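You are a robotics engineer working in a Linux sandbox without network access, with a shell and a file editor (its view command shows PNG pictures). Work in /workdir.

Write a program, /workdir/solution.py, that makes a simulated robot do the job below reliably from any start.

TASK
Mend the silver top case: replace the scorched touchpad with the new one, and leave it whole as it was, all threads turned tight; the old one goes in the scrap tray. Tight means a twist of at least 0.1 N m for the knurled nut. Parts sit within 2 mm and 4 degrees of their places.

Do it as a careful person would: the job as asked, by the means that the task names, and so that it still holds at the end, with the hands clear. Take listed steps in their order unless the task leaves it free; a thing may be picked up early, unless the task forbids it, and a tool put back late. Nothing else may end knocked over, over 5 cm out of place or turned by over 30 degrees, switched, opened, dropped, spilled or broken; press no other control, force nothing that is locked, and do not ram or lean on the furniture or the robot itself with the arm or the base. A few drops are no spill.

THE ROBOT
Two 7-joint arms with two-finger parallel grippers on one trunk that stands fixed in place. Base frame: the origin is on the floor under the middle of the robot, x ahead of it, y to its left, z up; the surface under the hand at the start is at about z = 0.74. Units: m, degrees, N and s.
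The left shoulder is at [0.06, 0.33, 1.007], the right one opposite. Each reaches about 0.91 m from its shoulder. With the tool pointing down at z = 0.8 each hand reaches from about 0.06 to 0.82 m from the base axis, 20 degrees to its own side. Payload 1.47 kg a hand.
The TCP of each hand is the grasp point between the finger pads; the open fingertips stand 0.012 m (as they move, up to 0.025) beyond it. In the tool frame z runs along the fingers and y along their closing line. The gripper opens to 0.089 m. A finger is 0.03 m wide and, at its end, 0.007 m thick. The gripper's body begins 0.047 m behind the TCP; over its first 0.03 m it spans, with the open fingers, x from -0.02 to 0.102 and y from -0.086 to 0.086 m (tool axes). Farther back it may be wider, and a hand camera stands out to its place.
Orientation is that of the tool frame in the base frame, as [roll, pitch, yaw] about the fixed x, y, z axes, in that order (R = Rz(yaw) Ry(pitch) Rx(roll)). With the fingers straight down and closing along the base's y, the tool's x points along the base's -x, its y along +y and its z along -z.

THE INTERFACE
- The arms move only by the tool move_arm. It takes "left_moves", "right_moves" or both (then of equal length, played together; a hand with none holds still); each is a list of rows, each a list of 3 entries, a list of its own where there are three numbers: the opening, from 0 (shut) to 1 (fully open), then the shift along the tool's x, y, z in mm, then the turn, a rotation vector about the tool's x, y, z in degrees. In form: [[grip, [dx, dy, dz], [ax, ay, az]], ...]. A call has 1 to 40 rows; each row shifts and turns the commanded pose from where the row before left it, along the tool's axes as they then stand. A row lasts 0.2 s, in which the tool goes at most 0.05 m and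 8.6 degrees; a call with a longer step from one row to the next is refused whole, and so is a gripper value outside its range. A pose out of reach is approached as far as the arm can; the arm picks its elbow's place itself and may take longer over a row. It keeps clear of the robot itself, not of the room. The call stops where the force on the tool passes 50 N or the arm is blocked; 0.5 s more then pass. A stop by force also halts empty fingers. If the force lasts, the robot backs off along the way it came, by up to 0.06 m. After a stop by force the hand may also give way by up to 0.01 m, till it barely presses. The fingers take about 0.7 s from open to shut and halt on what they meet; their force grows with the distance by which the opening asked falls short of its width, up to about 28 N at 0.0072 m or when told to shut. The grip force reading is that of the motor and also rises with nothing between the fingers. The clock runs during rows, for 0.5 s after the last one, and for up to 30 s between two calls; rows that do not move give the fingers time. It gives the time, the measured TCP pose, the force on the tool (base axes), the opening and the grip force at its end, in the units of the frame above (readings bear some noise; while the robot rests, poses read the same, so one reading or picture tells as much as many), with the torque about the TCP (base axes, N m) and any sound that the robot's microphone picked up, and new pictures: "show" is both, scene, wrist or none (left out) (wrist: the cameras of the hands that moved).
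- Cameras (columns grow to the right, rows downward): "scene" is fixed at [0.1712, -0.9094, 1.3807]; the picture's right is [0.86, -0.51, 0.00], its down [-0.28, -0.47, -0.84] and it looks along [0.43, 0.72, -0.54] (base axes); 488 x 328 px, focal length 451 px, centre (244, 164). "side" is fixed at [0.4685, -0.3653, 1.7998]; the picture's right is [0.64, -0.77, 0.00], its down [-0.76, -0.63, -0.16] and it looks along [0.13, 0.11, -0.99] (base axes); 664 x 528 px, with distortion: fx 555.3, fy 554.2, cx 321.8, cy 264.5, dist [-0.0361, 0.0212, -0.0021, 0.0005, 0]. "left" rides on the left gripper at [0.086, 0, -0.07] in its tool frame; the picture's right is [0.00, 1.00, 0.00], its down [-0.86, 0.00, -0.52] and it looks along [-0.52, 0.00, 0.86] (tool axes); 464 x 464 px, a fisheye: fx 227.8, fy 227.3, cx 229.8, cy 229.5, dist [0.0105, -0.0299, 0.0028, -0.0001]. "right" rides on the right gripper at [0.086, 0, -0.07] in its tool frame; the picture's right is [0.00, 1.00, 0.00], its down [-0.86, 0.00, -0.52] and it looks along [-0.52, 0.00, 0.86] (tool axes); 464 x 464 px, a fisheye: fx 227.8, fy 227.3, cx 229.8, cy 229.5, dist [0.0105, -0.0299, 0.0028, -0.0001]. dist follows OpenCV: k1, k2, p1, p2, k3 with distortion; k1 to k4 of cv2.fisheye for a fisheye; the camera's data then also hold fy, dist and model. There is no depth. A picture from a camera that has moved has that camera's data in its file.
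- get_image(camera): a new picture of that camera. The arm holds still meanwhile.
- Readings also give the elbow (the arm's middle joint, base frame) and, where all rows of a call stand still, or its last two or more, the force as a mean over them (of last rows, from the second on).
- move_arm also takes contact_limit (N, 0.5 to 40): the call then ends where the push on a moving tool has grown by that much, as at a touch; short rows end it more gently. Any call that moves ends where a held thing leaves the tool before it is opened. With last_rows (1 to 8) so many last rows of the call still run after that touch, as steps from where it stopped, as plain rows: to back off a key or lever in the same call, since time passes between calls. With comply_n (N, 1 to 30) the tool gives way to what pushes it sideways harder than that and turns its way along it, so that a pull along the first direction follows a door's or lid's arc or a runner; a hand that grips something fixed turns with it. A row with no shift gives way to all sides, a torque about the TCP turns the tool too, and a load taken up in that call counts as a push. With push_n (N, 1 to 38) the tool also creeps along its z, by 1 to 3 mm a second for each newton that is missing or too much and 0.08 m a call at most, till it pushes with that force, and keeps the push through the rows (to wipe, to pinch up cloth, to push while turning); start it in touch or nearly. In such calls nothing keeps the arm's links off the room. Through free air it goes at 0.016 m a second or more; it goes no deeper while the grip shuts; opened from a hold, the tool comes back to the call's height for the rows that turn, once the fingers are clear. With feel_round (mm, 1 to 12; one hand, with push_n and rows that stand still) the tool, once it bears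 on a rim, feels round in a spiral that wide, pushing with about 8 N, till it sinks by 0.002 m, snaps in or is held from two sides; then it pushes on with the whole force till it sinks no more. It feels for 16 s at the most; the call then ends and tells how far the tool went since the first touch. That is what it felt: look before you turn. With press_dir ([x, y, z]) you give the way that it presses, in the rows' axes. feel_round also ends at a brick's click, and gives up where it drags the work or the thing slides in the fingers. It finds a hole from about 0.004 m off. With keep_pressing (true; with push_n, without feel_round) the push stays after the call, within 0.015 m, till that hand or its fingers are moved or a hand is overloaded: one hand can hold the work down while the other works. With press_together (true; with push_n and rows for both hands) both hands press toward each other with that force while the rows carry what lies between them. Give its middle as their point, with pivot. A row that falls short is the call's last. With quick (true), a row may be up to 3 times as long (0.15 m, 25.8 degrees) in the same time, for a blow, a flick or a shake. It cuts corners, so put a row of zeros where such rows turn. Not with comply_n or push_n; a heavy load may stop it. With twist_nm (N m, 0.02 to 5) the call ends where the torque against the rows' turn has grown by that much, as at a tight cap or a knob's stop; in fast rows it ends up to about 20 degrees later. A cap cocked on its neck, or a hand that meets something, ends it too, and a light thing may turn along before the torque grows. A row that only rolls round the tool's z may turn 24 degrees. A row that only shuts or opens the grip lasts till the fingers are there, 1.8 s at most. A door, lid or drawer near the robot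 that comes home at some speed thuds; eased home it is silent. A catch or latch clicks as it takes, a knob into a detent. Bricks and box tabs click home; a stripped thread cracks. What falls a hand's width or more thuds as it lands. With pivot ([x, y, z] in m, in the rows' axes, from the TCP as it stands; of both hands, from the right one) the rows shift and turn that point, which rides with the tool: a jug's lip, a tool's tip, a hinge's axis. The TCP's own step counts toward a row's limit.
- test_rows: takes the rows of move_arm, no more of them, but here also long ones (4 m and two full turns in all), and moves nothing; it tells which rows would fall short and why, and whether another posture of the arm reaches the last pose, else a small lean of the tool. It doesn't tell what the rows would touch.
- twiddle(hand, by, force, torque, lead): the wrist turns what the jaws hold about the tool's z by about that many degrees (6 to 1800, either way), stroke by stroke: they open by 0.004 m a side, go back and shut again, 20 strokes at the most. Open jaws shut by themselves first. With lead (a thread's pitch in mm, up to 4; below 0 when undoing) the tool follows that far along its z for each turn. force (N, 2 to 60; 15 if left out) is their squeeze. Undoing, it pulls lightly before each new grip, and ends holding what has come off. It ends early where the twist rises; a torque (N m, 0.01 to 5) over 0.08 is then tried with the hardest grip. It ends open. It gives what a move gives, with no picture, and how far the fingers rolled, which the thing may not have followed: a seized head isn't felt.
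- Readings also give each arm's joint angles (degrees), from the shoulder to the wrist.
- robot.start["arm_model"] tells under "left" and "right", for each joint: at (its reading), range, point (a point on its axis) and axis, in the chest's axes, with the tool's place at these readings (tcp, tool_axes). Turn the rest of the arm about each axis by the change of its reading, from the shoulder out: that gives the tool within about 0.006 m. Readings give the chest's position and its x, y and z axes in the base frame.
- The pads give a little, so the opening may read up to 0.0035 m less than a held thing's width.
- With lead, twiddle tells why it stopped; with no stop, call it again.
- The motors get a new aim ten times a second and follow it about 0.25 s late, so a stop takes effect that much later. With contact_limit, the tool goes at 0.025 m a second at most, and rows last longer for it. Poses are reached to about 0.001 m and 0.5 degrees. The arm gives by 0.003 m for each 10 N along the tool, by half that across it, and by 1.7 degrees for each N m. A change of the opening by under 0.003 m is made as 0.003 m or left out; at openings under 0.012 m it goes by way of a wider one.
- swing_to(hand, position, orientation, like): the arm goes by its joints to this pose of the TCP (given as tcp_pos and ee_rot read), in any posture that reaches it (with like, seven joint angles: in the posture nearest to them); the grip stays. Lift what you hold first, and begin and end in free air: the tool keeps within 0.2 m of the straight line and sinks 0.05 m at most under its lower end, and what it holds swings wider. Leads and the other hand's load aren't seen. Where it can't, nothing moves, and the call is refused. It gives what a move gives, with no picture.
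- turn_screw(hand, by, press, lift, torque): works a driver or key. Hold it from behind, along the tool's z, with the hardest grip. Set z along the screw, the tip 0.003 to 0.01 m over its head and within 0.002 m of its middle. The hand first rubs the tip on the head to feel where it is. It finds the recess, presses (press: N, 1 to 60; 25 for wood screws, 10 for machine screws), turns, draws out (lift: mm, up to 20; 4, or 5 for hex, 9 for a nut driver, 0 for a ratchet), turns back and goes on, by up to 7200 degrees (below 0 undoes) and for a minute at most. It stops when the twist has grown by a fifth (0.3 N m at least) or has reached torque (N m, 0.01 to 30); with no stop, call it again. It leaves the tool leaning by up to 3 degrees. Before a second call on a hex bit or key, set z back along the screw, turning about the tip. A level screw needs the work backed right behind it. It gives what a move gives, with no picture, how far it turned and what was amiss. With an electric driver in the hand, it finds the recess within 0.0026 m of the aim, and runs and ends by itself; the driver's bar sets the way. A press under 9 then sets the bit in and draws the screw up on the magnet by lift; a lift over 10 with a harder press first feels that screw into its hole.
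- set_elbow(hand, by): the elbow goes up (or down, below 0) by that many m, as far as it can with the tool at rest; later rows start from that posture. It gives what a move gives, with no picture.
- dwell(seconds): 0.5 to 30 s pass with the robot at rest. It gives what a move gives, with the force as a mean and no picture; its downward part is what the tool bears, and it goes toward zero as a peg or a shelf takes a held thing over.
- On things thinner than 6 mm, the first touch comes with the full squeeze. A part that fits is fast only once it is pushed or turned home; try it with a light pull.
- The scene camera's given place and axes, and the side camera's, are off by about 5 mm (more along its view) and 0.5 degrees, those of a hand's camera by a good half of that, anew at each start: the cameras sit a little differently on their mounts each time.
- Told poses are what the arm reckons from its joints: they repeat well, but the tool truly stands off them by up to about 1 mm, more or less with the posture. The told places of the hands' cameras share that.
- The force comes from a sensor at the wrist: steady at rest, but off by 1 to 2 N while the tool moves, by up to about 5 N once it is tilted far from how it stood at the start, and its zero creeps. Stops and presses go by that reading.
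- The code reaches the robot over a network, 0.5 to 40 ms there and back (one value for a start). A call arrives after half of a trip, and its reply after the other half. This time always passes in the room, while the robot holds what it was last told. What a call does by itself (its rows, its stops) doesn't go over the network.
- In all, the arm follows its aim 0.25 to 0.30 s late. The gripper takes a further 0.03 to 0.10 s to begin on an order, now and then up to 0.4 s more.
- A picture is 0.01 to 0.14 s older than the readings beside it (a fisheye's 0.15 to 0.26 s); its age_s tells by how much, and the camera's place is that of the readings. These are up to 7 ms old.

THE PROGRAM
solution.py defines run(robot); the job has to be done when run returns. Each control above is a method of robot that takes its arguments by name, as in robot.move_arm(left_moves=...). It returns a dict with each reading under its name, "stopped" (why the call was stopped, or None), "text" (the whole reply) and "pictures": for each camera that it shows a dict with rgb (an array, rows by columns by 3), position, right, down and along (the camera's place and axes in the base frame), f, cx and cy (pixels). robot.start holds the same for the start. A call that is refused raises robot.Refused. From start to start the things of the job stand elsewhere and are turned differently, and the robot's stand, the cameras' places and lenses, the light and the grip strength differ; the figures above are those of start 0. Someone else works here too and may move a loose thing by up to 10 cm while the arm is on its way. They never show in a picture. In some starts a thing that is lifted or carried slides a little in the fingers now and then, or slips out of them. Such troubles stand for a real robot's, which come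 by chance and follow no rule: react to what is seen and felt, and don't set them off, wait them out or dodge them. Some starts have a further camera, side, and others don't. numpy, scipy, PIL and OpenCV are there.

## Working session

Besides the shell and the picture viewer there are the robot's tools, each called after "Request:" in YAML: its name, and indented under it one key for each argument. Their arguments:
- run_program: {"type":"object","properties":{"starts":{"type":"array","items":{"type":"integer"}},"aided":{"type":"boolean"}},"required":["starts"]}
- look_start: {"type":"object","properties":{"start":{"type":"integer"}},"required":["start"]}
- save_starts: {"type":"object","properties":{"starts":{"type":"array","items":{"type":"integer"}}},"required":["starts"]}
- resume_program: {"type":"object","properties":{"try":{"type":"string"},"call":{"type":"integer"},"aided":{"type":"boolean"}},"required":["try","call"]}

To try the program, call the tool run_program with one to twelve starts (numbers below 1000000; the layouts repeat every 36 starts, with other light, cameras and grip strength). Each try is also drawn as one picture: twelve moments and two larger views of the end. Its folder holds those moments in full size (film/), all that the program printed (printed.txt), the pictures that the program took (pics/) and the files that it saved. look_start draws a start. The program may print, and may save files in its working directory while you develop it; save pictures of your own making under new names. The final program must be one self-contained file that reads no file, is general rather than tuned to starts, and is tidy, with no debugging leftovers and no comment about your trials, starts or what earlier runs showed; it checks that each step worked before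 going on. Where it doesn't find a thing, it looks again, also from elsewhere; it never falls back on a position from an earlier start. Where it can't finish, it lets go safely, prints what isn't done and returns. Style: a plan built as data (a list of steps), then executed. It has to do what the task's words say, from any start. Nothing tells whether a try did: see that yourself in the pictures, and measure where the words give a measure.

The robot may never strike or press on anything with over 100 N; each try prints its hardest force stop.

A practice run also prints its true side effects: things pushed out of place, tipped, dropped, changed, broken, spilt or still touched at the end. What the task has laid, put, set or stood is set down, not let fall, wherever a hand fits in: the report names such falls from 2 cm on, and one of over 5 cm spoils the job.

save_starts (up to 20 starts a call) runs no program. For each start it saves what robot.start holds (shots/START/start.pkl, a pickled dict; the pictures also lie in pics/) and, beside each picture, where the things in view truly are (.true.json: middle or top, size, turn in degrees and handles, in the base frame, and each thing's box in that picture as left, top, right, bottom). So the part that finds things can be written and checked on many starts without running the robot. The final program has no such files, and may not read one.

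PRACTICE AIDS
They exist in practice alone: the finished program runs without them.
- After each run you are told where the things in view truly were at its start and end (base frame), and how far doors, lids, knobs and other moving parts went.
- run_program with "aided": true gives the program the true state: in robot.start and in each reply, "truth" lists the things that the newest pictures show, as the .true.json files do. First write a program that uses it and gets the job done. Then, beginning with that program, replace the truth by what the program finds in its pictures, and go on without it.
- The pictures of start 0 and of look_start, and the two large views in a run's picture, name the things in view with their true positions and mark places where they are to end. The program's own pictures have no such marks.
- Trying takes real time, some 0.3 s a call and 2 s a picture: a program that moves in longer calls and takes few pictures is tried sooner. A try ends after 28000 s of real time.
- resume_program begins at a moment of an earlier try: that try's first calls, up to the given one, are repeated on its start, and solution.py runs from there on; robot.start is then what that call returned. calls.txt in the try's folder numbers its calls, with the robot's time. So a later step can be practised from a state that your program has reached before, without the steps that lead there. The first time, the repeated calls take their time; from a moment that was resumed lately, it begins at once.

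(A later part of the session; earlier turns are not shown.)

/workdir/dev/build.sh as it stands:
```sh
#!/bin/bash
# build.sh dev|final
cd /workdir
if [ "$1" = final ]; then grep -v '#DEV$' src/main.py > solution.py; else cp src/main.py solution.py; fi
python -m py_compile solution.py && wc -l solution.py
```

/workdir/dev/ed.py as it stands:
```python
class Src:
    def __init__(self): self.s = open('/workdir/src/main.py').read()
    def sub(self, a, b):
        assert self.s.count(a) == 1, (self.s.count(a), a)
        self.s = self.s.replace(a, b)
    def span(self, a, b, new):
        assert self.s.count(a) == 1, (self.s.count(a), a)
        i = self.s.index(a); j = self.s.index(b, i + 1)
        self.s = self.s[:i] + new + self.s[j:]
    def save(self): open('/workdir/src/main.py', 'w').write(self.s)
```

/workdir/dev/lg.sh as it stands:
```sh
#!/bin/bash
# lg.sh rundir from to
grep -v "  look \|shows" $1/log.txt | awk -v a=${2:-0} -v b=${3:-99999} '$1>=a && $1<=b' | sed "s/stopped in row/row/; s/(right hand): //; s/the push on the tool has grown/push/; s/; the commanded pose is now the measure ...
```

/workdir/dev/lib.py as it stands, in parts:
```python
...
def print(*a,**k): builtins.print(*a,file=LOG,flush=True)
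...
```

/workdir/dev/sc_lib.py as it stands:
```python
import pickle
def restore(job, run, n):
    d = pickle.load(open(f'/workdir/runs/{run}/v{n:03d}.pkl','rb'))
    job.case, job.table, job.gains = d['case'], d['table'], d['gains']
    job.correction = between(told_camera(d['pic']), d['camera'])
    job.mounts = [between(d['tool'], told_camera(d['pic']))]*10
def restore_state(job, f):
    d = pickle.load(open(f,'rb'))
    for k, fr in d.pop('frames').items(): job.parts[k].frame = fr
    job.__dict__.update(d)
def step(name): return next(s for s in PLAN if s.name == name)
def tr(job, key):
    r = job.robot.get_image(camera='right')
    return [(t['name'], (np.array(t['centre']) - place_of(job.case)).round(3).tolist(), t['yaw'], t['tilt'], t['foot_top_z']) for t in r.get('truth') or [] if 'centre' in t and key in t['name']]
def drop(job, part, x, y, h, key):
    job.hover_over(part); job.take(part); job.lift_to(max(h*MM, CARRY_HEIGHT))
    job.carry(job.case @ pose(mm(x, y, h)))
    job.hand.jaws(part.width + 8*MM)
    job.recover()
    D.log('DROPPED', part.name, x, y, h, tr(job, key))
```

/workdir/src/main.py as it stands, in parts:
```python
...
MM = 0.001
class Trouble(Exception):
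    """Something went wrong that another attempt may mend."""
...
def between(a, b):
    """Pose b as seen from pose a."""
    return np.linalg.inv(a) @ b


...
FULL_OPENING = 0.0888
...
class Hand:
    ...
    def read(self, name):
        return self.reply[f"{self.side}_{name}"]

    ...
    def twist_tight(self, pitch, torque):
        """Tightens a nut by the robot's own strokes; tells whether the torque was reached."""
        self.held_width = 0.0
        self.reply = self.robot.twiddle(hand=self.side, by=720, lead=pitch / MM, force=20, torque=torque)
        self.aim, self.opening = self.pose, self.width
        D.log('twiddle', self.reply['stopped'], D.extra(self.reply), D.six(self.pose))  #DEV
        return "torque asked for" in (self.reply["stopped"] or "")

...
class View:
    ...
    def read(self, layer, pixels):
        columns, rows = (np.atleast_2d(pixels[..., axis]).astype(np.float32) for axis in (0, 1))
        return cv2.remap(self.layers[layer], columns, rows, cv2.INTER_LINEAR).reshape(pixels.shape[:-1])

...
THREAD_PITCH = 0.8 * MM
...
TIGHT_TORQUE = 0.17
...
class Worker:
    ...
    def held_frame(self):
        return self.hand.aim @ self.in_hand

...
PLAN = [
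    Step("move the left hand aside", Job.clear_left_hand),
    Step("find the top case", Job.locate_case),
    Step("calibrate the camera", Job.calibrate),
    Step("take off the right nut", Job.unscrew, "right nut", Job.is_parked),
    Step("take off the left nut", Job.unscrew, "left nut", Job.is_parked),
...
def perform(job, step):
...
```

```bash
cd /workdir; dev/lg.sh runs/023_start4 0 9999 250 | grep -v "drift\|mv \|body\|is_at"; echo; grep -v "  look \|shows\|drift" runs/024_start103/log.txt | cut -c1-260; awk '{print}' runs/023_start4/joints.txt | sed -n '1,24p' | cut -c1-160
```

```text
 462.7 FOUND right nut [604.10 -413.77 746.78 -0.00 0.00 0.00] in case [-0.33 -114.24 0.11 -0.00 0.00 0.02] [([0.604, -0.185, 0.752], 137.0, 0), ([0.604, -0.414, 0.752], 157.0, 0)] lean 0
 490.1 FOUND right nut [601.41 -412.21 746.84 0.00 0.00 -4.26] in case [-3.02 -112.69 0.16 0.00 0.00 -4.24] [([0.604, -0.185, 0.752], 137.0, 0), ([0.602, -0.412, 0.756], 177.0, 90)] lean 88
 490.1 TIP1 [('knurled nut', [-0.0, 0.115, 0.005], 137.0, 0, [0.747, 0.758]), ('knurled nut', [-0.002, -0.112, 0.009], 177.0, 90, [0.744, 0.768])]
 517.1 FOUND right nut [601.68 -407.94 746.49 -0.00 0.00 -0.00] in case [-2.75 -108.41 -0.18 -0.00 0.00 0.02] [([0.604, -0.185, 0.752], 137.0, 0), ([0.602, -0.408, 0.752], -179.0, 180)] lean 0
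 517.1 TIP2 [('knurled nut', [-0.0, 0.115, 0.005], 137.0, 0, [0.747, 0.758]), ('knurled nut', [-0.002, -0.108, 0.005], -179.0, 180, [0.747, 0.758])]
 517.1 STEP start the right nut on its stud 0
 522.8 FOUND right nut [601.84 -407.78 746.84 -0.00 0.00 0.00] in case [-2.59 -108.25 0.17 -0.00 0.00 0.02] [([0.604, -0.185, 0.752], 137.0, 0), ([0.602, -0.408, 0.752], -179.0, 180)] lean 0
 531.0 held right nut in case [-0.54 -72.05 16.30 -0.03 0.19 0.36] slid [-0.14 0.06 -0.00 0.00 0.00 -0.00] [0.5 1. ]
 533.9 held right nut in case [0.04 -67.94 14.99 0.19 -0.26 -0.14] slid [-0.04 0.04 -0.00 0.00 0.00 -0.00] [0.5 0.92]
 535.9 held right nut in case [0.08 -69.12 15.80 -0.01 0.21 -0.14] slid [-0.06 -0.04 -0.00 0.00 0.00 -0.00] [0.58 0.83]
 545.0 held right nut in case [0.51 -71.22 5.88 -0.18 -0.16 114.06] slid [0.21 -0.28 -0.00 0.00 0.00 -0.00] [1. 1.]
 546.5 STEP start the right nut on its stud 1
 558.0 FOUND right nut [604.53 -370.18 751.75 -0.00 0.00 -0.00] in case [0.09 -70.65 5.07 -0.00 0.00 0.02] [([0.604, -0.185, 0.752], 137.0, 0), ([0.605, -0.37, 0.758], -65.0, 180)] lean 0
 574.3 STEP start the right nut on its stud 2
 586.9 FOUND right nut [606.41 -411.21 746.55 0.00 0.00 4.88] in case [1.99 -111.68 -0.12 0.00 0.00 4.90] [([0.604, -0.185, 0.752], 137.0, 0), ([0.606, -0.411, 0.756], 5.0, 90)] lean 88
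 602.5 STEP start the right nut on its stud 3
 613.3 FOUND right nut [604.47 -406.65 746.76 -0.00 0.00 0.00] in case [0.04 -107.12 0.08 -0.00 0.00 0.02] [([0.604, -0.185, 0.752], 137.0, 0), ([0.604, -0.407, 0.752], 47.0, 0)] lean 0
 621.5 held right nut in case [-0.45 -72.23 15.63 0.17 0.03 0.11] slid [-0.16 -1.16 -0.00 0.00 0.00 -0.00] [0.5 1. ]
 624.3 held right nut in case [-0.18 -69.02 15.53 0.17 0.02 0.09] slid [-0.02 -0.08 -0.00 0.00 0.00 -0.00] [0.58 1. ]
 626.4 held right nut in case [0.20 -69.64 15.50 0.19 0.03 0.09] slid [-0.01 0.04 -0.00 0.00 0.00 -0.00] [0.58 1. ]
 633.4 held right nut in case [1.14 -69.96 9.29 0.43 0.27 110.48] slid [0.13 -0.38 -0.00 0.00 0.00 -0.00] [1. 1.]
 634.4 STEP start the right nut on its stud 4
 645.6 FOUND right nut [604.49 -369.10 756.40 -0.00 0.00 0.00] in case [0.05 -69.58 9.72 -0.00 0.00 0.02] [([0.605, -0.184, 0.752], 137.0, 0), ([0.605, -0.369, 0.762], 156.0, 0)] lean 0
 645.6 RESULT True [('knurled nut', [0.001, 0.116, 0.005], 137.0, 0, [0.747, 0.758]), ('knurled nut', [0.001, -0.069, 0.015], 156.0, 0, [0.757, 0.768])]
 650.7 FOUND left nut [604.78 -183.90 747.50 -0.00 0.00 0.00] in case [0.27 115.63 0.83 -0.00 0.00 0.02] [([0.605, -0.184, 0.752], 137.0, 0), ([0.605, -0.369, 0.762], 156.0, 0)] lean 0
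 671.6 FOUND left nut [603.91 -186.27 746.41 0.00 0.00 -0.46] in case [-0.60 113.26 -0.27 0.00 0.00 -0.44] [([0.604, -0.186, 0.756], -180.0, 90), ([0.605, -0.369, 0.762], 156.0, 0)] lean 88
 671.6 TIP1 [('knurled nut', [-0.0, 0.114, 0.009], -180.0, 90, [0.743, 0.769]), ('knurled nut', [0.001, -0.069, 0.015], 156.0, 0, [0.757, 0.768])]
 690.8 FOUND left nut [604.53 -191.63 746.95 -0.00 0.00 0.00] in case [0.02 107.90 0.28 -0.00 0.00 0.02] [([0.605, -0.192, 0.752], -135.0, 180), ([0.605, -0.369, 0.762], 156.0, 0)] lean 0
 690.8 TIP2 [('knurled nut', [0.001, 0.108, 0.005], -135.0, 180, [0.747, 0.758]), ('knurled nut', [0.001, -0.069, 0.015], 156.0, 0, [0.757, 0.768])]
 690.8 STEP start the left nut on its stud 0
 695.8 FOUND left nut [604.62 -191.47 747.12 -0.00 0.00 0.00] in case [0.11 108.06 0.44 -0.00 0.00 0.02] [([0.605, -0.192, 0.752], -135.0, 180), ([0.605, -0.369, 0.762], 156.0, 0)] lean 0
 704.2 held left nut in case [-0.69 70.84 15.30 0.13 0.18 0.22] slid [-0.29 0.08 -0.00 0.00 0.00 -0.00] [0.5 0.83]
 707.1 held left nut in case [0.35 69.03 15.32 0.11 0.19 0.22] slid [0.06 0.13 -0.00 0.00 0.00 -0.00] [0.5 0.83]
 709.1 held left nut in case [0.03 69.69 16.11 -0.35 -0.02 -0.26] slid [0.15 -0.08 -0.00 0.00 0.00 -0.00] [0.5 1. ]
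 717.1 held left nut in case [0.67 68.95 5.81 -0.14 0.05 129.87] slid [0.13 -0.49 -0.00 0.00 0.00 -0.00] [1. 1.]
 718.6 STEP start the left nut on its stud 1
 729.4 FOUND left nut [604.67 -229.74 752.24 0.00 0.00 0.00] in case [0.17 69.79 5.56 0.00 0.00 0.02] [([0.605, -0.23, 0.758], -6.0, 180), ([0.605, -0.369, 0.762], 156.0, 0)] lean 0
 740.9 STEP start the left nut on its stud 2
 757.9 FOUND left nut [605.92 -186.43 746.89 0.00 0.00 4.05] in case [1.41 113.10 0.21 0.00 0.00 4.07] [([0.606, -0.187, 0.756], 4.0, 90), ([0.605, -0.369, 0.762], 156.0, 0)] lean 75
 769.5 STEP start the left nut on its stud 3
 776.2 FOUND left nut [604.89 -191.49 746.80 0.00 0.00 0.00] in case [0.38 108.04 0.13 0.00 0.00 0.02] [([0.605, -0.192, 0.752], 15.0, 0), ([0.605, -0.369, 0.762], 156.0, 0)] lean 0
 784.4 held left nut in case [-0.24 70.25 15.82 0.04 -0.00 0.10] slid [-0.16 0.04 -0.00 0.00 0.00 -0.00] [0.58 0.92]
 791.5 held left nut in case [0.77 69.98 9.73 0.34 -0.18 133.39] slid [0.07 -0.52 -0.00 0.00 0.00 -0.00] [1. 1.]
 793.3 STEP start the left nut on its stud 4
 804.1 FOUND left nut [604.37 -229.38 756.43 0.00 -0.00 0.00] in case [-0.13 70.15 9.75 0.00 -0.00 0.02] [([0.604, -0.229, 0.762], 149.0, 0), ([0.604, -0.369, 0.762], 156.0, 0)] lean 0
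 804.1 RESULT True [('knurled nut', [-0.0, 0.071, 0.015], 149.0, 0, [0.757, 0.768]), ('knurled nut', [-0.0, -0.069, 0.015], 156.0, 0, [0.757, 0.768])]

 728.8    FOUND left nut [554.58 -230.03 751.97 -0.00 -0.00 -0.00] in case [1.10 70.17 5.09 -0.00 -0.00 -0.22] [([0.555, -0.231, 0.758], 111.0, 0), ([0.555, -0.371, 0.758], 88.0, 0)] lean 0
 732.5 START [(111.0, 0.753), (88.0, 0.753)]
 733.2 roll -10 -82.1 [0.03, -0.02, -0.18] [(111.0, 0.753), (88.0, 0.753)]
 734.0 roll -10 -91.6 [0.08, -0.12, -0.16] [(120.0, 0.753), (88.0, 0.753)]
 734.8 roll -10 -100.5 [0.0, -0.11, -0.04] [(130.0, 0.753), (88.0, 0.753)]
 735.6 roll -10 -109.6 [0.03, -0.08, -0.05] [(140.0, 0.753), (88.0, 0.753)]
 736.3 roll -10 -118.8 [-0.06, -0.14, -0.03] [(151.0, 0.753), (88.0, 0.753)]
 737.1 roll -10 -127.8 [0.04, -0.08, 0.0] [(161.0, 0.753), (88.0, 0.753)]
 737.9 roll -10 -137.0 [0.01, -0.15, 0.01] [(171.0, 0.753), (88.0, 0.753)]
 738.7 roll -10 -145.6 [-0.03, -0.14, 0.0] [(-180.0, 0.753), (88.0, 0.753)]
 744.5         mv 40 {'twist_nm': 0.04} F [-0.7 -0.7  0.5] T [0.08, -0.11, -0.02] w 0.0175 z 0.7806 j7 -111.5 stopped in row 20 (right hand): the torque grew by the amount asked; the commanded pose is now the measured one
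 744.5 guard 0.04 -111.5 [0.08, -0.11, -0.02] [(143.0, 0.753), (88.0, 0.753)] stopped in row 20 (right hand): the torque grew by the amount asked; the command
 746.1         mv 40 {'twist_nm': 0.07} F [-0.6 -0.4  0.3] T [0.1, -0.08, -0.05] w 0.0175 z 0.7805 j7 -106.7 stopped in row 4 (right hand): the torque grew by the amount asked; the commanded pose is now the measured one
 746.1 guard 0.07 -106.7 [0.1, -0.08, -0.05] [(138.0, 0.753), (88.0, 0.753)] stopped in row 4 (right hand): the torque grew by the amount asked; the commande
 747.8         mv 40 {'twist_nm': 0.1} F [-1.1 -0.2  0.8] T [0.01, -0.09, -0.06] w 0.0175 z 0.7805 j7 -102.0 stopped in row 4 (right hand): the torque grew by the amount asked; the commanded pose is now the measured one
 747.8 guard 0.1 -102.0 [0.01, -0.09, -0.06] [(133.0, 0.753), (88.0, 0.753)] stopped in row 4 (right hand): the torque grew by the amount asked; the commande
 750.6         mv 40 {'twist_nm': 0.13} F [-1.6 -0.4  1.1] T [0.06, -0.16, -0.08] w 0.0175 z 0.7805 j7 -94.0 stopped in row 6 (right hand): the torque grew by the amount asked; the commanded pose is now the measured one
 750.6 guard 0.13 -94.0 [0.06, -0.16, -0.08] [(126.0, 0.753), (88.0, 0.753)] stopped in row 6 (right hand): the torque grew by the amount asked; the commande
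 752.2         mv 40 {'twist_nm': 0.17} F [-1.3 -0.2  1.2] T [0.03, -0.12, -0.11] w 0.0171 z 0.7805 j7 -89.3 stopped in row 4 (right hand): the torque grew by the amount asked; the commanded pose is now the measured one
 752.2 guard 0.17 -89.3 [0.03, -0.12, -0.11] [(122.0, 0.753), (88.0, 0.753)] stopped in row 4 (right hand): the torque grew by the amount asked; the commande
 759.5    FOUND right nut [554.39 -370.31 751.94 0.00 -0.00 -0.00] in case [0.36 -70.12 5.06 0.00 -0.00 -0.22] [([0.554, -0.231, 0.758], 123.0, 0), ([0.554, -0.371, 0.758], 88.0, 0)] lean 0
 764.4 loosened [(122.0, 0.753), (144.0, 0.753)]
 776.3 TW 150 0.04 [(122.0, 0.753), (115.0, 0.753)] fingers rolled: 20.0 | strokes: 2 | stopped: the twist at the wrist rose to the torque asked for
 787.1 TW 150 0.07 [(122.0, 0.753), (111.0, 0.753)] fingers rolled: 1.0 | strokes: 2 | stopped: the twist at the wrist rose to the torque asked for
 798.0 TW 150 0.1 [(122.0, 0.753), (106.0, 0.753)] fingers rolled: 1.0 | strokes: 2 | stopped: the twist at the wrist rose to the torque asked for
 809.5 TW 150 0.13 [(122.0, 0.753), (95.0, 0.753)] fingers rolled: 10.0 | strokes: 2 | stopped: the twist at the wrist rose to the torque asked for
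 821.1 TW 150 0.17 [(122.0, 0.753), (91.0, 0.753)] fingers rolled: 1.0 | strokes: 2 | stopped: the twist at the wrist rose to the torque asked for
 832.8 TW 150 0.21 [(122.0, 0.753), (87.0, 0.753)] fingers rolled: 1.0 | strokes: 2 | stopped: the twist at the wrist rose to the torque asked for
 851.4 TW 150 0.25 [(122.0, 0.753), (85.0, 0.753)] fingers rolled: 150.0 | strokes: 3
 860.5 TW 150 0.3 [(122.0, 0.753), (84.0, 0.753)] fingers rolled: 150.0 | strokes: 2
 883.8 TW 150 0.4 [(122.0, 0.753), (83.0, 0.753)] fingers rolled: 150.0 | strokes: 3
 906.7 TW 150 0.5 [(122.0, 0.753), (88.0, 0.753)] fingers rolled: 58.0 | strokes: 3 | stopped: it turns too hard, or the strokes slip, at about 0.29 N m
 921.7 TW 150 0.7 [(122.0, 0.753), (85.0, 0.753)] fingers rolled: 150.0 | strokes: 2
 458.6 4 [0.6038, -0.4791, 0.8254] [-179.8, -0.1, 89.9] [-26.8, 28.1, 12.9, 104.2, -8.0, 48.8, -100.0] 
 460.7 2 [0.6041, -0.4141, 0.806] [-179.8, 0.2, 89.8] [-21.3, 27.9, 13.8, 108.4, -9.3, 45.0, -92.2] 
 461.7 1 [0.6044, -0.4138, 0.8061] [-180.0, 0.0, 90.0] [-21.5, 27.8, 13.9, 108.5, -9.2, 44.7, -92.6] 
 468.3 24 [0.6036, -0.4272, 0.789] [-179.8, 20.3, -89.8] [-8.6, 33.7, -9.4, 101.6, 30.4, 55.3, 53.3] 
 470.3 7 [0.6041, -0.4221, 0.7769] [-179.8, 20.2, -89.8] [-8.4, 34.8, -8.9, 102.0, 31.0, 53.7, 52.9] 
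 471.2 1 [0.6041, -0.4221, 0.7769] [-179.8, 20.2, -89.8] [-8.4, 34.8, -8.9, 102.0, 31.0, 53.7, 52.9] 
 473.4 8 [0.6038, -0.4227, 0.8009] [-179.8, 20.2, -89.8] [-8.1, 32.2, -9.6, 101.8, 29.9, 56.2, 54.3] 
 476.6 9 [0.6038, -0.3938, 0.7833] [-179.9, -54.7, -89.9] [47.6, 51.0, -43.4, 103.9, -26.7, 51.8, 122.4] 
 478.1 4 [0.6033, -0.3945, 0.7736] [-179.9, -54.7, -89.9] [47.2, 52.1, -42.9, 103.8, -26.5, 51.1, 122.9] stopped in row 4 (right hand): the force on the tool ch
 479.1 1 [0.6033, -0.3945, 0.7736] [-179.9, -54.7, -89.9] [47.2, 52.1, -42.9, 103.8, -26.5, 51.1, 122.9] 
 479.9 1 [0.6035, -0.3948, 0.8013] [-179.9, -54.7, -89.8] [48.5, 48.7, -44.4, 104.6, -27.3, 52.9, 121.3] 
 486.1 28 [0.6036, -0.4794, 0.8307] [180.0, -0.2, 90.1] [-22.0, 27.0, 7.3, 104.3, -4.1, 48.9, -102.8] 
 488.3 2 [0.6003, -0.4129, 0.8016] [180.0, -0.1, 90.0] [-16.6, 27.2, 8.5, 109.8, -5.5, 43.4, -95.0] 
 489.1 1 [0.6002, -0.413, 0.8015] [180.0, -0.1, 90.0] [-16.6, 27.2, 8.5, 109.8, -5.4, 43.4, -95.1] 
 495.3 22 [0.6004, -0.4125, 0.7921] [-179.9, 0.1, -94.1] [13.5, 30.3, -24.2, 109.7, 17.6, 43.5, 73.5] 
 497.3 7 [0.6011, -0.4126, 0.7789] [-179.8, 0.1, -94.1] [13.0, 31.9, -23.5, 109.6, 18.5, 42.0, 72.9] 
 498.3 1 [0.6011, -0.4126, 0.779] [-179.8, 0.1, -94.1] [13.0, 31.9, -23.5, 109.6, 18.5, 42.0, 72.9] 
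 500.5 8 [0.6008, -0.4129, 0.8035] [-179.8, 0.1, -94.1] [13.8, 29.1, -24.7, 109.4, 16.9, 44.9, 73.9] 
 502.6 7 [0.6045, -0.3955, 0.7863] [-180.0, -49.9, -89.6] [51.0, 51.5, -48.9, 106.1, -17.0, 47.4, 114.1] 
 504.2 5 [0.6041, -0.3962, 0.7746] [179.9, -49.8, -89.7] [50.3, 52.9, -48.2, 105.8, -16.6, 46.5, 114.7] 
 505.2 17 [0.6041, -0.3962, 0.7746] [-180.0, -49.8, -89.6] [50.3, 52.9, -48.2, 105.9, -16.6, 46.4, 114.7] stopped in row 2 (right hand): the force on the tool c
 506.2 1 [0.6041, -0.3962, 0.7746] [179.9, -49.8, -89.6] [50.3, 52.9, -48.2, 105.9, -16.6, 46.4, 114.7] 
 506.9 1 [0.6042, -0.3962, 0.801] [-180.0, -49.7, -89.6] [51.7, 49.7, -49.9, 106.5, -17.5, 48.4, 113.3] 
 513.1 28 [0.6041, -0.4802, 0.8286] [-179.8, 0.0, 90.1] [-18.9, 27.4, 3.9, 104.0, -2.4, 49.0, -103.9] 
```

```bash
cd /workdir; cat > /tmp/e.py <<'E'
import sys; sys.path.insert(0,'/workdir/dev')
from ed import Src
S=Src()
S.sub('''TIGHT_TORQUE = 0.17
''','''TIGHT_TORQUES = (0.17, 0.14)     # the second in case the fingers slip before they reach the first
''')
S.sub('{"twist_nm": TIGHT_TORQUE / 2}','{"twist_nm": TIGHT_TORQUES[0] / 2}')
S.sub('twist_tight(THREAD_PITCH, TIGHT_TORQUE) for _ in range(2))','twist_tight(THREAD_PITCH, torque) for torque in TIGHT_TORQUES)')
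S.save()
E
python /tmp/e.py; dev/build.sh dev
cat >> dev/sc_lib.py <<'E'
def inject(job, L, per_step=3, seed=None):
    R = job.robot; h = job.hand; orig = R.move_arm; used = {}
    rng = np.random.default_rng(seed if seed is not None else int(R.start['pictures']['right']['rgb'].sum()) % 100000)
    class Wrapped:
        def __getattr__(self, name): return getattr(R, name)
        def move_arm(self, **kw):
            rows = kw.get('right_moves'); part = job.held
            if rows and part and h.held_width and rows[0][0] == 0 and used.get(D.STEP, 0) < per_step:
                for k, row in enumerate(rows):
                    if rng.random() < 1 - math.exp(-np.linalg.norm(row[1]) / 1000 / L[part.kind]):
                        used[D.STEP] = used.get(D.STEP, 0) + 1
                        f = rng.random(); o = (part.width + 5 * MM) / FULL_OPENING
                        cut = lambda g, f: [g, (f * np.array(row[1])).tolist(), (f * np.array(row[2])).tolist()]
                        new = rows[:k] + [cut(0, f), cut(o, 1 - f)] + [[o, *r[1:]] for r in rows[k + 1:k + 2]]
                        r = orig(**{**kw, 'right_moves': new[:40]})
                        r = orig(right_moves=[[o, [0, 0, 0], [0, 0, 0]]])
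                        h.reply = orig(right_moves=[[0, [0, 0, 0], [0, 0, 0]]]); h.aim = h.pose
                        D.log('INJECT', part.name, D.six(between(job.case, job.held_frame())), 'w', h.width, tr(job, part.name if 'pad' in part.name else part.name.split()[-1]))
                        if h.width < h.held_width - 4 * MM: h.held_width = 0.0
                        raise Trouble('injected')
            return orig(**kw)
    h.robot = Wrapped()
E
cat > dev/scenario.py <<'E'
exec(open('/workdir/dev/sc_lib.py').read())
def scenario(g, job):
    inject(job, {'nut': 0.07, 'bracket': 0.08, 'pad': 0.2})
    for s in PLAN:
        if 'tighten' in s.name: continue
        if not perform(job, s):
            print('FAILED', s.name); return True
    print('ALL DONE')
    return True
E
cp dev/scenario.py dev/scenario_inject.py
```

```text
1152 solution.py
```

Request:
run_program:
  starts: [104,105,106,107]
  aided: true

```text
start 104: the program ran to its end; ended at 292 s after 242 calls; force stops 0; side effects: none; picture: runs/025_start104/film.png
truly, at the start (base frame, m): new touchpad middle [0.67, -0.62, 0.746], turned -90.0 degrees; touchpad bracket middle [0.554, -0.3, 0.756], turned -90.0 degrees; knurled nut middle [0.554, -0.23, 0.758], turned -90.0 degrees; knurled nut middle [0.554, -0.37, 0.758], turned -90.0 degrees; scorched touchpad middle [0.57, -0.3, 0.753], turned -90.0 degrees; scrap tray top [0.69, 0.01, 0.744], turned -90.0 degrees; pink foam rest middle [0.565, -0.575, 0.745], turned -90.0 degrees
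truly, at the end (base frame, m): new touchpad middle [0.67, -0.62, 0.746], turned -90.0 degrees; touchpad bracket middle [0.555, -0.3, 0.756], turned -90.0 degrees; knurled nut middle [0.554, -0.214, 0.757], turned -96.0 degrees; knurled nut middle [0.555, -0.415, 0.752], turned 160.0 degrees; scorched touchpad middle [0.57, -0.299, 0.753], turned -90.0 degrees; scrap tray top [0.69, 0.01, 0.744], turned -90.0 degrees; silver top case middle [0.64, -0.299, 0.752], turned -90.0 degrees; scrap tray middle [0.69, 0.01, 0.752], turned -90.0 degrees; touchpad leaflet middle [0.899, -0.355, 0.873], turned -86.0 degrees; pink foam rest middle [0.565, -0.575, 0.745], turned -90.0 degrees
take off the right nut: injected
take off the left nut: injected
take off the left nut: the left nut isn't where it just was
take off the left nut: the left nut isn't where it just was
take off the left nut: the left nut isn't where it just was
take off the left nut: the left nut isn't where it just was
take off the left nut: the left nut isn't where it just was
take off the left nut: the left nut isn't where it just was
take off the left nut: the left nut isn't where it just was
take off the left nut: the left nut isn't where it just was
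take off the left nut: the left nut isn't where it just was
take off the left nut: the left nut isn't where it just was
take off the left nut: the left nut isn't where it just was
FAILED take off the left nut

start 105: the program ran to its end; ended at 842 s after 734 calls; force stops 0; side effects: none; picture: runs/025_start105/film.png
truly, at the start (base frame, m): new touchpad middle [0.745, -0.593, 0.753], turned -179.0 degrees; touchpad bracket middle [0.554, -0.3, 0.756], turned -90.0 degrees; knurled nut middle [0.554, -0.23, 0.758], turned -90.0 degrees; knurled nut middle [0.554, -0.37, 0.758], turned -90.0 degrees; scorched touchpad middle [0.57, -0.3, 0.753], turned -90.0 degrees; scrap tray top [0.69, 0.01, 0.744], turned -90.0 degrees; silver top case middle [0.64, -0.3, 0.752], turned -90.0 degrees; pink foam rest middle [0.704, -0.623, 0.745], turned -73.0 degrees
truly, at the end (base frame, m): new touchpad middle [0.57, -0.3, 0.753], turned -90.0 degrees; touchpad bracket middle [0.555, -0.301, 0.756], turned -90.0 degrees; knurled nut middle [0.555, -0.231, 0.762], turned -149.0 degrees; knurled nut middle [0.555, -0.371, 0.763], turned -138.0 degrees; scorched touchpad middle [0.691, 0.012, 0.75], turned -90.0 degrees; scrap tray top [0.69, 0.01, 0.744], turned -90.0 degrees; silver top case middle [0.641, -0.301, 0.752], turned -90.0 degrees; scrap tray middle [0.69, 0.01, 0.752], turned -90.0 degrees; touchpad leaflet middle [0.894, -0.315, 0.873], turned -96.0 degrees
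take off the right nut: injected
take off the left nut: injected
take off the bracket: injected
take off the bracket: injected
take off the bracket: injected
put the scorched touchpad in the scrap tray: injected
put the scorched touchpad in the scrap tray: injected
put the scorched touchpad in the scrap tray: injected
put the scorched touchpad in the scrap tray: the part slipped out of the fingers
put the scorched touchpad in the scrap tray: the part slipped out of the fingers
fit the new touchpad: injected
fit the new touchpad: injected
fit the new touchpad: injected
start the right nut on its stud: injected
start the left nut on its stud: injected
start the left nut on its stud: injected
ALL DONE

start 106: the program ran to its end; ended at 630 s after 576 calls; force stops 0; side effects: none; picture: runs/025_start106/film.png
truly, at the start (base frame, m): new touchpad middle [0.55, -0.698, 0.751], turned 164.0 degrees; touchpad bracket middle [0.504, -0.4, 0.756], turned -90.0 degrees; knurled nut middle [0.504, -0.33, 0.758], turned -90.0 degrees; knurled nut middle [0.504, -0.47, 0.758], turned -90.0 degrees; scorched touchpad middle [0.52, -0.4, 0.753], turned -90.0 degrees; scrap tray top [0.64, -0.09, 0.744], turned -90.0 degrees; silver top case middle [0.59, -0.4, 0.752], turned -90.0 degrees; scrap tray middle [0.64, -0.09, 0.752], turned -90.0 degrees; pink foam rest middle [0.623, -0.712, 0.745], turned -120.0 degrees
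truly, at the end (base frame, m): new touchpad middle [0.521, -0.399, 0.753], turned -90.0 degrees; touchpad bracket middle [0.505, -0.399, 0.756], turned -90.0 degrees; knurled nut middle [0.505, -0.329, 0.762], turned -70.0 degrees; knurled nut middle [0.505, -0.469, 0.763], turned -171.0 degrees; scorched touchpad middle [0.641, -0.087, 0.75], turned -90.0 degrees; scrap tray top [0.64, -0.09, 0.744], turned -90.0 degrees; silver top case middle [0.591, -0.399, 0.752], turned -90.0 degrees; scrap tray middle [0.64, -0.09, 0.752], turned -90.0 degrees; touchpad leaflet middle [0.847, -0.348, 0.873], turned -95.0 degrees
take off the right nut: injected
take off the left nut: injected
take off the bracket: injected
take off the bracket: injected
fit the new touchpad: injected
fit the new touchpad: the part slipped out of the fingers
fit the new touchpad: injected
start the right nut on its stud: injected
start the left nut on its stud: injected
start the left nut on its stud: injected
start the left nut on its stud: injected
ALL DONE

start 107: the program ran to its end; ended at 778 s after 679 calls; force stops 0; side effects: none; picture: runs/025_start107/film.png
truly, at the start (base frame, m): new touchpad middle [0.629, -0.584, 0.746], turned 92.0 degrees; touchpad bracket middle [0.504, -0.25, 0.756], turned -90.0 degrees; knurled nut middle [0.504, -0.18, 0.758], turned -90.0 degrees; knurled nut middle [0.504, -0.32, 0.758], turned -90.0 degrees; scorched touchpad middle [0.52, -0.25, 0.753], turned -90.0 degrees; scrap tray top [0.64, 0.06, 0.744], turned -90.0 degrees; scrap tray middle [0.64, 0.06, 0.752], turned -90.0 degrees; pink foam rest middle [0.515, -0.525, 0.745], turned -90.0 degrees; silver top case middle [0.59, -0.25, 0.752], turned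 -90.0 degrees; touchpad leaflet middle [0.849, -0.331, 0.873], turned -96.0 degrees
truly, at the end (base frame, m): new touchpad middle [0.521, -0.25, 0.753], turned -90.0 degrees; touchpad bracket middle [0.504, -0.251, 0.756], turned -90.0 degrees; knurled nut middle [0.505, -0.18, 0.762], turned -169.0 degrees; knurled nut middle [0.505, -0.32, 0.762], turned -60.0 degrees; scorched touchpad middle [0.645, 0.039, 0.75], turned -92.0 degrees; scrap tray top [0.64, 0.06, 0.744], turned -90.0 degrees; silver top case middle [0.591, -0.25, 0.752], turned -90.0 degrees; scrap tray middle [0.64, 0.06, 0.752], turned -90.0 degrees; touchpad leaflet middle [0.849, -0.331, 0.873], turned -96.0 degrees; pink foam rest middle [0.515, -0.525, 0.745], turned -90.0 degrees
take off the right nut: injected
take off the left nut: injected
take off the left nut: injected
take off the left nut: injected
take off the bracket: injected
put the scorched touchpad in the scrap tray: injected
put the scorched touchpad in the scrap tray: injected
fit the new touchpad: injected
fit the new touchpad: injected
fit the new touchpad: injected
fit the bracket: injected
fit the bracket: injected
start the left nut on its stud: injected
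start the left nut on its stud: injected
start the left nut on its stud: injected
ALL DONE
```

```bash
cd /workdir; awk '$1>225' runs/025_start104/log.txt | cut -c1-220 | head -50; for s in 105 106 107; do echo == $s; grep "INJECT\|TROUBLE" runs/025_start$s/log.txt | grep -v injected | tr -s ' '| sed 's/knurled nut/nut/g' | cut -c1-250; done
```

```text
 225.3 INJECT left nut [0.16 85.44 16.11 -0.09 -0.06 65.05] w 0.0 [('knurled nut', [0.001, 0.087, 0.01], -93.0, 49, [0.746, 0.768]), ('knurled nut', [0.001, -0.115, 0.005], 160.0, 0, [0.747, 0.758])]
 225.3 TROUBLE take off the left nut injected
 227.1 STEP take off the left nut 1
 230.3      look 16 j7 -75.9
 230.3       shows left nut [554.36 -211.87 748.32 0.00 -0.00 -0.00] [1.   0.58]
 231.6       drift [ 0.24  0.67 -1.12]
 233.4      look 17 j7 -65.8
 233.4       shows left nut [554.43 -211.13 751.61 -0.00 -0.00 -0.00] [0.58 0.67]
 233.4       shows left nut [554.42 -201.52 762.96 -0.00 -0.00 -0.00] [0.88 1.  ]
 233.4 TROUBLE take off the left nut the left nut isn't where it just was
 234.3 STEP take off the left nut 2
 236.3      look 18 j7 -75.7
 236.3       shows left nut [554.34 -211.98 748.86 0.00 -0.00 -0.00] [1.   0.58]
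 239.4      look 19 j7 -66.2
 239.4       shows left nut [554.26 -211.48 751.24 -0.00 -0.00 -0.00] [0.62 0.75]
 239.4       shows left nut [554.19 -202.80 761.91 -0.00 -0.00 -0.00] [0.88 1.  ]
 239.4 TROUBLE take off the left nut the left nut isn't where it just was
 240.3 STEP take off the left nut 3
 242.3      look 20 j7 -75.9
 242.3       shows left nut [554.35 -211.99 748.77 0.00 -0.00 -0.00] [1.   0.58]
 243.3       drift [ 0.55 -0.61  0.83]
 245.2      look 21 j7 -66.4
 245.2       shows left nut [554.27 -211.57 750.88 -0.00 -0.00 -0.00] [0.62 0.75]
 245.2       shows left nut [554.33 -202.61 762.00 -0.00 -0.00 -0.00] [0.83 1.  ]
 245.2 TROUBLE take off the left nut the left nut isn't where it just was
 246.0 STEP take off the left nut 4
 247.0       drift [-0.75  1.49  0.13]
 248.1      look 22 j7 -76.0
 248.1       shows left nut [554.19 -211.87 749.06 0.00 -0.00 -0.00] [1.   0.58]
 249.1       drift [ 0.41 -0.63 -0.96]
 250.9      look 23 j7 -66.6
 250.9       shows left nut [554.29 -211.44 751.10 -0.00 -0.00 -0.00] [0.62 0.75]
 250.9       shows left nut [554.31 -202.61 762.01 -0.00 -0.00 -0.00] [0.88 1.  ]
 250.9 TROUBLE take off the left nut the left nut isn't where it just was
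 251.8 STEP take off the left nut 5
 253.8      look 24 j7 -76.2
 253.8       shows left nut [554.45 -211.97 748.75 0.00 -0.00 -0.00] [1.   0.58]
 256.7      look 25 j7 -66.8
 256.7       shows left nut [554.41 -211.35 751.61 -0.00 -0.00 -0.00] [0.62 0.67]
 256.7       shows left nut [554.22 -203.09 761.64 -0.00 -0.00 -0.00] [0.92 1.  ]
 256.7 TROUBLE take off the left nut the left nut isn't where it just was
 257.6 STEP take off the left nut 6
 259.6      look 26 j7 -76.4
 259.6       shows left nut [554.51 -211.89 748.27 0.00 -0.00 -0.00] [1.   0.58]
 262.7      look 27 j7 -66.1
 262.7       shows left nut [554.40 -211.17 751.43 -0.00 -0.00 -0.00] [0.58 0.67]
 262.7       shows left nut [554.11 -202.22 762.63 -0.00 -0.00 -0.00] [0.88 1.  ]
 262.7 TROUBLE take off the left nut the left nut isn't where it just was
 263.5 STEP take off the left nut 7
 265.5      look 28 j7 -75.8
== 105
 139.1 INJECT right nut [0.35 -115.15 9.48 0.10 0.00 0.45] w 0.0 [('nut', [-0.001, 0.071, 0.01], -90.0, 0, [0.753, 0.764]), ('nut', [0.0, -0.114, 0.004], 105.0, 0, [0.747, 0.758])]
 246.6 INJECT left nut [-0.60 115.29 6.68 -0.00 0.30 0.65] w 0.0 [('nut', [-0.001, 0.117, 0.004], 79.0, 0, [0.747, 0.758]), ('nut', [0.0, -0.114, 0.004], 105.0, 0, [0.747, 0.758])]
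 267.7 INJECT bracket [0.25 0.14 11.23 0.50 -0.20 -0.25] w 0.0 [('touchpad bracket', [-0.001, 0.002, 0.008], -90.0, 0, [0.751, 0.761])]
 282.8 INJECT bracket [87.90 -0.92 14.82 -0.10 0.00 -0.15] w 0.0 [('touchpad bracket', [0.05, -0.001, 0.007], -90.0, 14, [0.747, 0.763])]
 297.9 INJECT bracket [87.40 -0.23 15.03 0.30 -0.10 0.35] w 0.0 [('touchpad bracket', [0.083, 0.002, 0.007], -89.0, 0, [0.75, 0.76])]
 328.6 INJECT scorched touchpad [41.44 76.48 15.11 -0.30 0.20 -0.05] w 0.0 [('scorched touchpad', [0.041, 0.013, 0.008], -90.0, 3, [0.747, 0.764])]
 355.4 INJECT scorched touchpad [40.95 76.76 15.88 -0.00 0.00 -0.15] w 0.0 [('scorched touchpad', [0.041, 0.024, 0.008], -90.0, 3, [0.747, 0.764])]
 388.0 INJECT scorched touchpad [40.71 109.87 24.19 0.20 0.10 -0.15] w 0.0 [('scorched touchpad', [0.04, 0.111, 0.006], -89.0, 3, [0.747, 0.762])]
 414.8 TROUBLE put the scorched touchpad in the scrap tray the part slipped out of the fingers
 442.9 TROUBLE put the scorched touchpad in the scrap tray the part slipped out of the fingers
 520.8 INJECT new touchpad [190.30 -291.87 7.97 -8.41 0.42 -89.77] w 0.0 [('new touchpad', [0.19, -0.291, 0.005], -180.0, 7, [0.74, 0.765])]
 554.2 INJECT new touchpad [186.71 -290.00 23.20 -8.83 0.16 -88.82] w 0.0 [('new touchpad', [0.186, -0.297, 0.005], 177.0, 7, [0.74, 0.766])]
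 584.9 INJECT new touchpad [163.25 -279.47 22.95 -8.57 2.25 -80.18] w 0.0 [('new touchpad', [0.18, -0.293, 0.006], 178.0, 8, [0.74, 0.767])]
 689.5 INJECT right nut [0.08 -70.01 14.87 0.20 -0.00 -0.24] w 0.0176 [('nut', [-0.0, 0.117, 0.004], 79.0, 0, [0.747, 0.758]), ('nut', [-0.0, -0.068, 0.015], 107.0, 0, [0.757, 0.768])]
 695.5 INJECT right nut [-0.10 -114.76 15.47 0.10 0.00 0.26] w 0.0 [('nut', [-0.0, 0.117, 0.004], 79.0, 0, [0.747, 0.758]), ('nut', [-0.001, -0.104, 0.004], 103.0, 0, [0.747, 0.758])]
 750.0 INJECT left nut [-0.25 69.72 10.17 0.10 0.20 -0.14] w 0.0176 [('nut', [-0.0, 0.072, 0.015], 78.0, 0, [0.757, 0.768]), ('nut', [-0.001, -0.068, 0.015], -138.0, 0, [0.757, 0.768])]
 754.9 INJECT left nut [0.30 114.73 15.88 -0.10 -0.10 0.16] w 0.0 [('nut', [0.001, 0.106, 0.004], 71.0, 0, [0.747, 0.758]), ('nut', [-0.001, -0.068, 0.015], -138.0, 0, [0.757, 0.768])]
 771.6 INJECT left nut [-0.29 70.50 16.28 -0.10 -0.10 -0.24] w 0.0 [('nut', [-0.0, 0.1, 0.004], 79.0, 0, [0.747, 0.758]), ('nut', [-0.001, -0.068, 0.015], -138.0, 0, [0.757, 0.768])]
== 106
 125.1 INJECT right nut [0.40 -114.67 15.83 0.20 -0.10 0.32] w 0.0 [('nut', [0.001, 0.07, 0.011], -90.0, 0, [0.753, 0.764]), ('nut', [0.003, -0.103, 0.005], -176.0, 0, [0.747, 0.758])]
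 235.6 INJECT left nut [-0.18 114.78 15.53 -0.10 0.30 0.52] w 0.0 [('nut', [-0.0, 0.114, 0.005], 162.0, 0, [0.747, 0.758]), ('nut', [0.001, -0.116, 0.005], -176.0, 0, [0.747, 0.758])]
 257.4 INJECT bracket [88.31 -0.79 14.88 -0.10 -0.10 -0.08] w 0.0 [('touchpad bracket', [0.053, -0.002, 0.008], -91.0, 11, [0.747, 0.762])]
 274.7 INJECT bracket [88.91 0.41 3.68 -0.10 -0.10 -0.08] w 0.022 [('touchpad bracket', [0.089, 0.0, 0.008], -90.0, 0, [0.75, 0.76])]
 281.6 INJECT bracket [87.61 -0.19 3.68 -0.10 -0.10 -0.08] w 0.022 [('touchpad bracket', [0.088, -0.001, 0.008], -90.0, 0, [0.75, 0.76])]
 365.5 INJECT new touchpad [41.74 -258.66 20.53 0.89 -3.95 -75.38] w 0.0 [('new touchpad', [0.045, -0.272, -0.001], -174.0, 0, [0.74, 0.752])]
 392.0 TROUBLE fit the new touchpad the part slipped out of the fingers
 422.3 INJECT new touchpad [39.68 -200.79 16.61 0.08 -0.12 -24.86] w 0.0 [('new touchpad', [0.041, -0.22, 0.006], -128.0, 7, [0.74, 0.766])]
 524.1 INJECT right nut [0.01 -69.56 15.63 -0.10 0.00 -0.02] w 0.018 [('nut', [-0.001, 0.114, 0.005], 162.0, 0, [0.747, 0.758]), ('nut', [0.0, -0.07, 0.016], -173.0, 0, [0.757, 0.768])]
 545.3 INJECT left nut [-0.13 70.19 15.33 -0.10 0.00 -0.12] w 0.0 [('nut', [0.0, 0.108, 0.005], 168.0, 0, [0.747, 0.758]), ('nut', [0.0, -0.07, 0.016], -171.0, 0, [0.757, 0.768])]
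 559.8 INJECT left nut [0.45 108.59 15.53 -0.10 0.00 -0.12] w 0.0 [('nut', [0.0, 0.108, 0.005], 162.0, 0, [0.747, 0.758]), ('nut', [0.0, -0.07, 0.016], -171.0, 0, [0.757, 0.768])]
 575.2 INJECT left nut [-0.13 69.94 15.03 -0.00 -0.00 -0.02] w 0.0 [('nut', [0.001, 0.093, 0.005], 168.0, 0, [0.747, 0.758]), ('nut', [0.0, -0.07, 0.016], -171.0, 0, [0.757, 0.768])]
== 107
 140.2 INJECT right nut [-0.34 -78.42 16.54 0.00 -0.00 72.27] w 0.0113 [('nut', [0.0, 0.071, 0.012], -90.0, 0, [0.753, 0.764]), ('nut', [0.003, -0.079, 0.015], 161.0, 91, [0.75, 0.772])]
 273.1 INJECT left nut [-0.03 87.52 15.84 0.18 0.11 65.37] w 0.0 [('nut', [0.0, 0.094, 0.01], 173.0, 90, [0.743, 0.769]), ('nut', [0.001, -0.107, 0.006], 165.0, 0, [0.747, 0.758])]
 290.4 INJECT left nut [-0.33 93.06 13.14 -0.01 -0.20 -7.83] w 0.0 [('nut', [-0.001, 0.093, 0.01], 171.0, 90, [0.744, 0.768]), ('nut', [0.001, -0.107, 0.006], 165.0, 0, [0.747, 0.758])]
 308.5 INJECT left nut [-0.34 114.72 15.87 0.10 -0.06 0.09] w 0.0 [('nut', [0.001, 0.105, 0.006], 96.0, 0, [0.747, 0.758]), ('nut', [0.001, -0.107, 0.006], 165.0, 0, [0.747, 0.758])]
 330.0 INJECT bracket [90.61 0.02 20.03 -0.40 -0.20 -0.23] w 0.0 [('touchpad bracket', [0.082, 0.003, 0.015], -81.0, 91, [0.75, 0.772])]
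 377.6 INJECT scorched touchpad [39.66 110.67 16.71 0.10 0.40 0.17] w 0.0 [('scorched touchpad', [0.041, 0.081, 0.01], -90.0, 3, [0.747, 0.764])]
 410.8 INJECT scorched touchpad [137.99 308.56 23.24 -0.10 0.00 -0.13] w 0.0 [('scorched touchpad', [0.141, 0.29, 0.004], -92.0, 0, [0.744, 0.756])]
 463.8 INJECT new touchpad [124.45 -334.94 17.10 -0.30 -0.63 -177.96] w 0.0 [('new touchpad', [0.122, -0.333, -0.0], 92.0, 0, [0.74, 0.752])]
 499.6 INJECT new touchpad [93.25 -264.91 17.48 -0.69 0.40 -113.38] w 0.0 [('new touchpad', [0.099, -0.28, -0.0], 144.0, 0, [0.74, 0.752])]
 534.5 INJECT new touchpad [40.50 -74.17 16.47 -0.00 0.20 0.07] w 0.0 [('new touchpad', [0.043, -0.111, 0.009], -89.0, 3, [0.747, 0.762])]
 601.3 INJECT bracket [-0.35 0.62 14.89 -0.10 -0.10 0.01] w 0.0 [('touchpad bracket', [0.058, 0.001, 0.009], -89.0, 1, [0.75, 0.761])]
 617.5 INJECT bracket [88.15 -0.21 10.09 -0.10 -0.20 0.11] w 0.0 [('touchpad bracket', [0.089, -0.001, 0.009], -90.0, 0, [0.75, 0.76])]
 708.6 INJECT left nut [-0.45 69.84 15.74 -0.10 0.20 0.01] w 0.0 [('nut', [-0.006, 0.058, 0.012], 46.0, 0, [0.753, 0.764]), ('nut', [0.0, -0.069, 0.016], -60.0, 0, [0.757, 0.768])]
 726.5 INJECT left nut [0.65 116.35 15.44 0.10 -0.20 0.21] w 0.0 [('nut', [-0.002, 0.091, 0.009], 41.0, 21, [0.746, 0.765]), ('nut', [0.0, -0.069, 0.016], -60.0, 0, [0.757, 0.768])]
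 743.7 INJECT left nut [-0.22 114.72 3.84 -0.30 0.10 -0.29] w 0.0 [('nut', [0.0, 0.113, 0.006], 44.0, 0, [0.747, 0.758]), ('nut', [0.0, -0.069, 0.016], -60.0, 0, [0.757, 0.768])]
```

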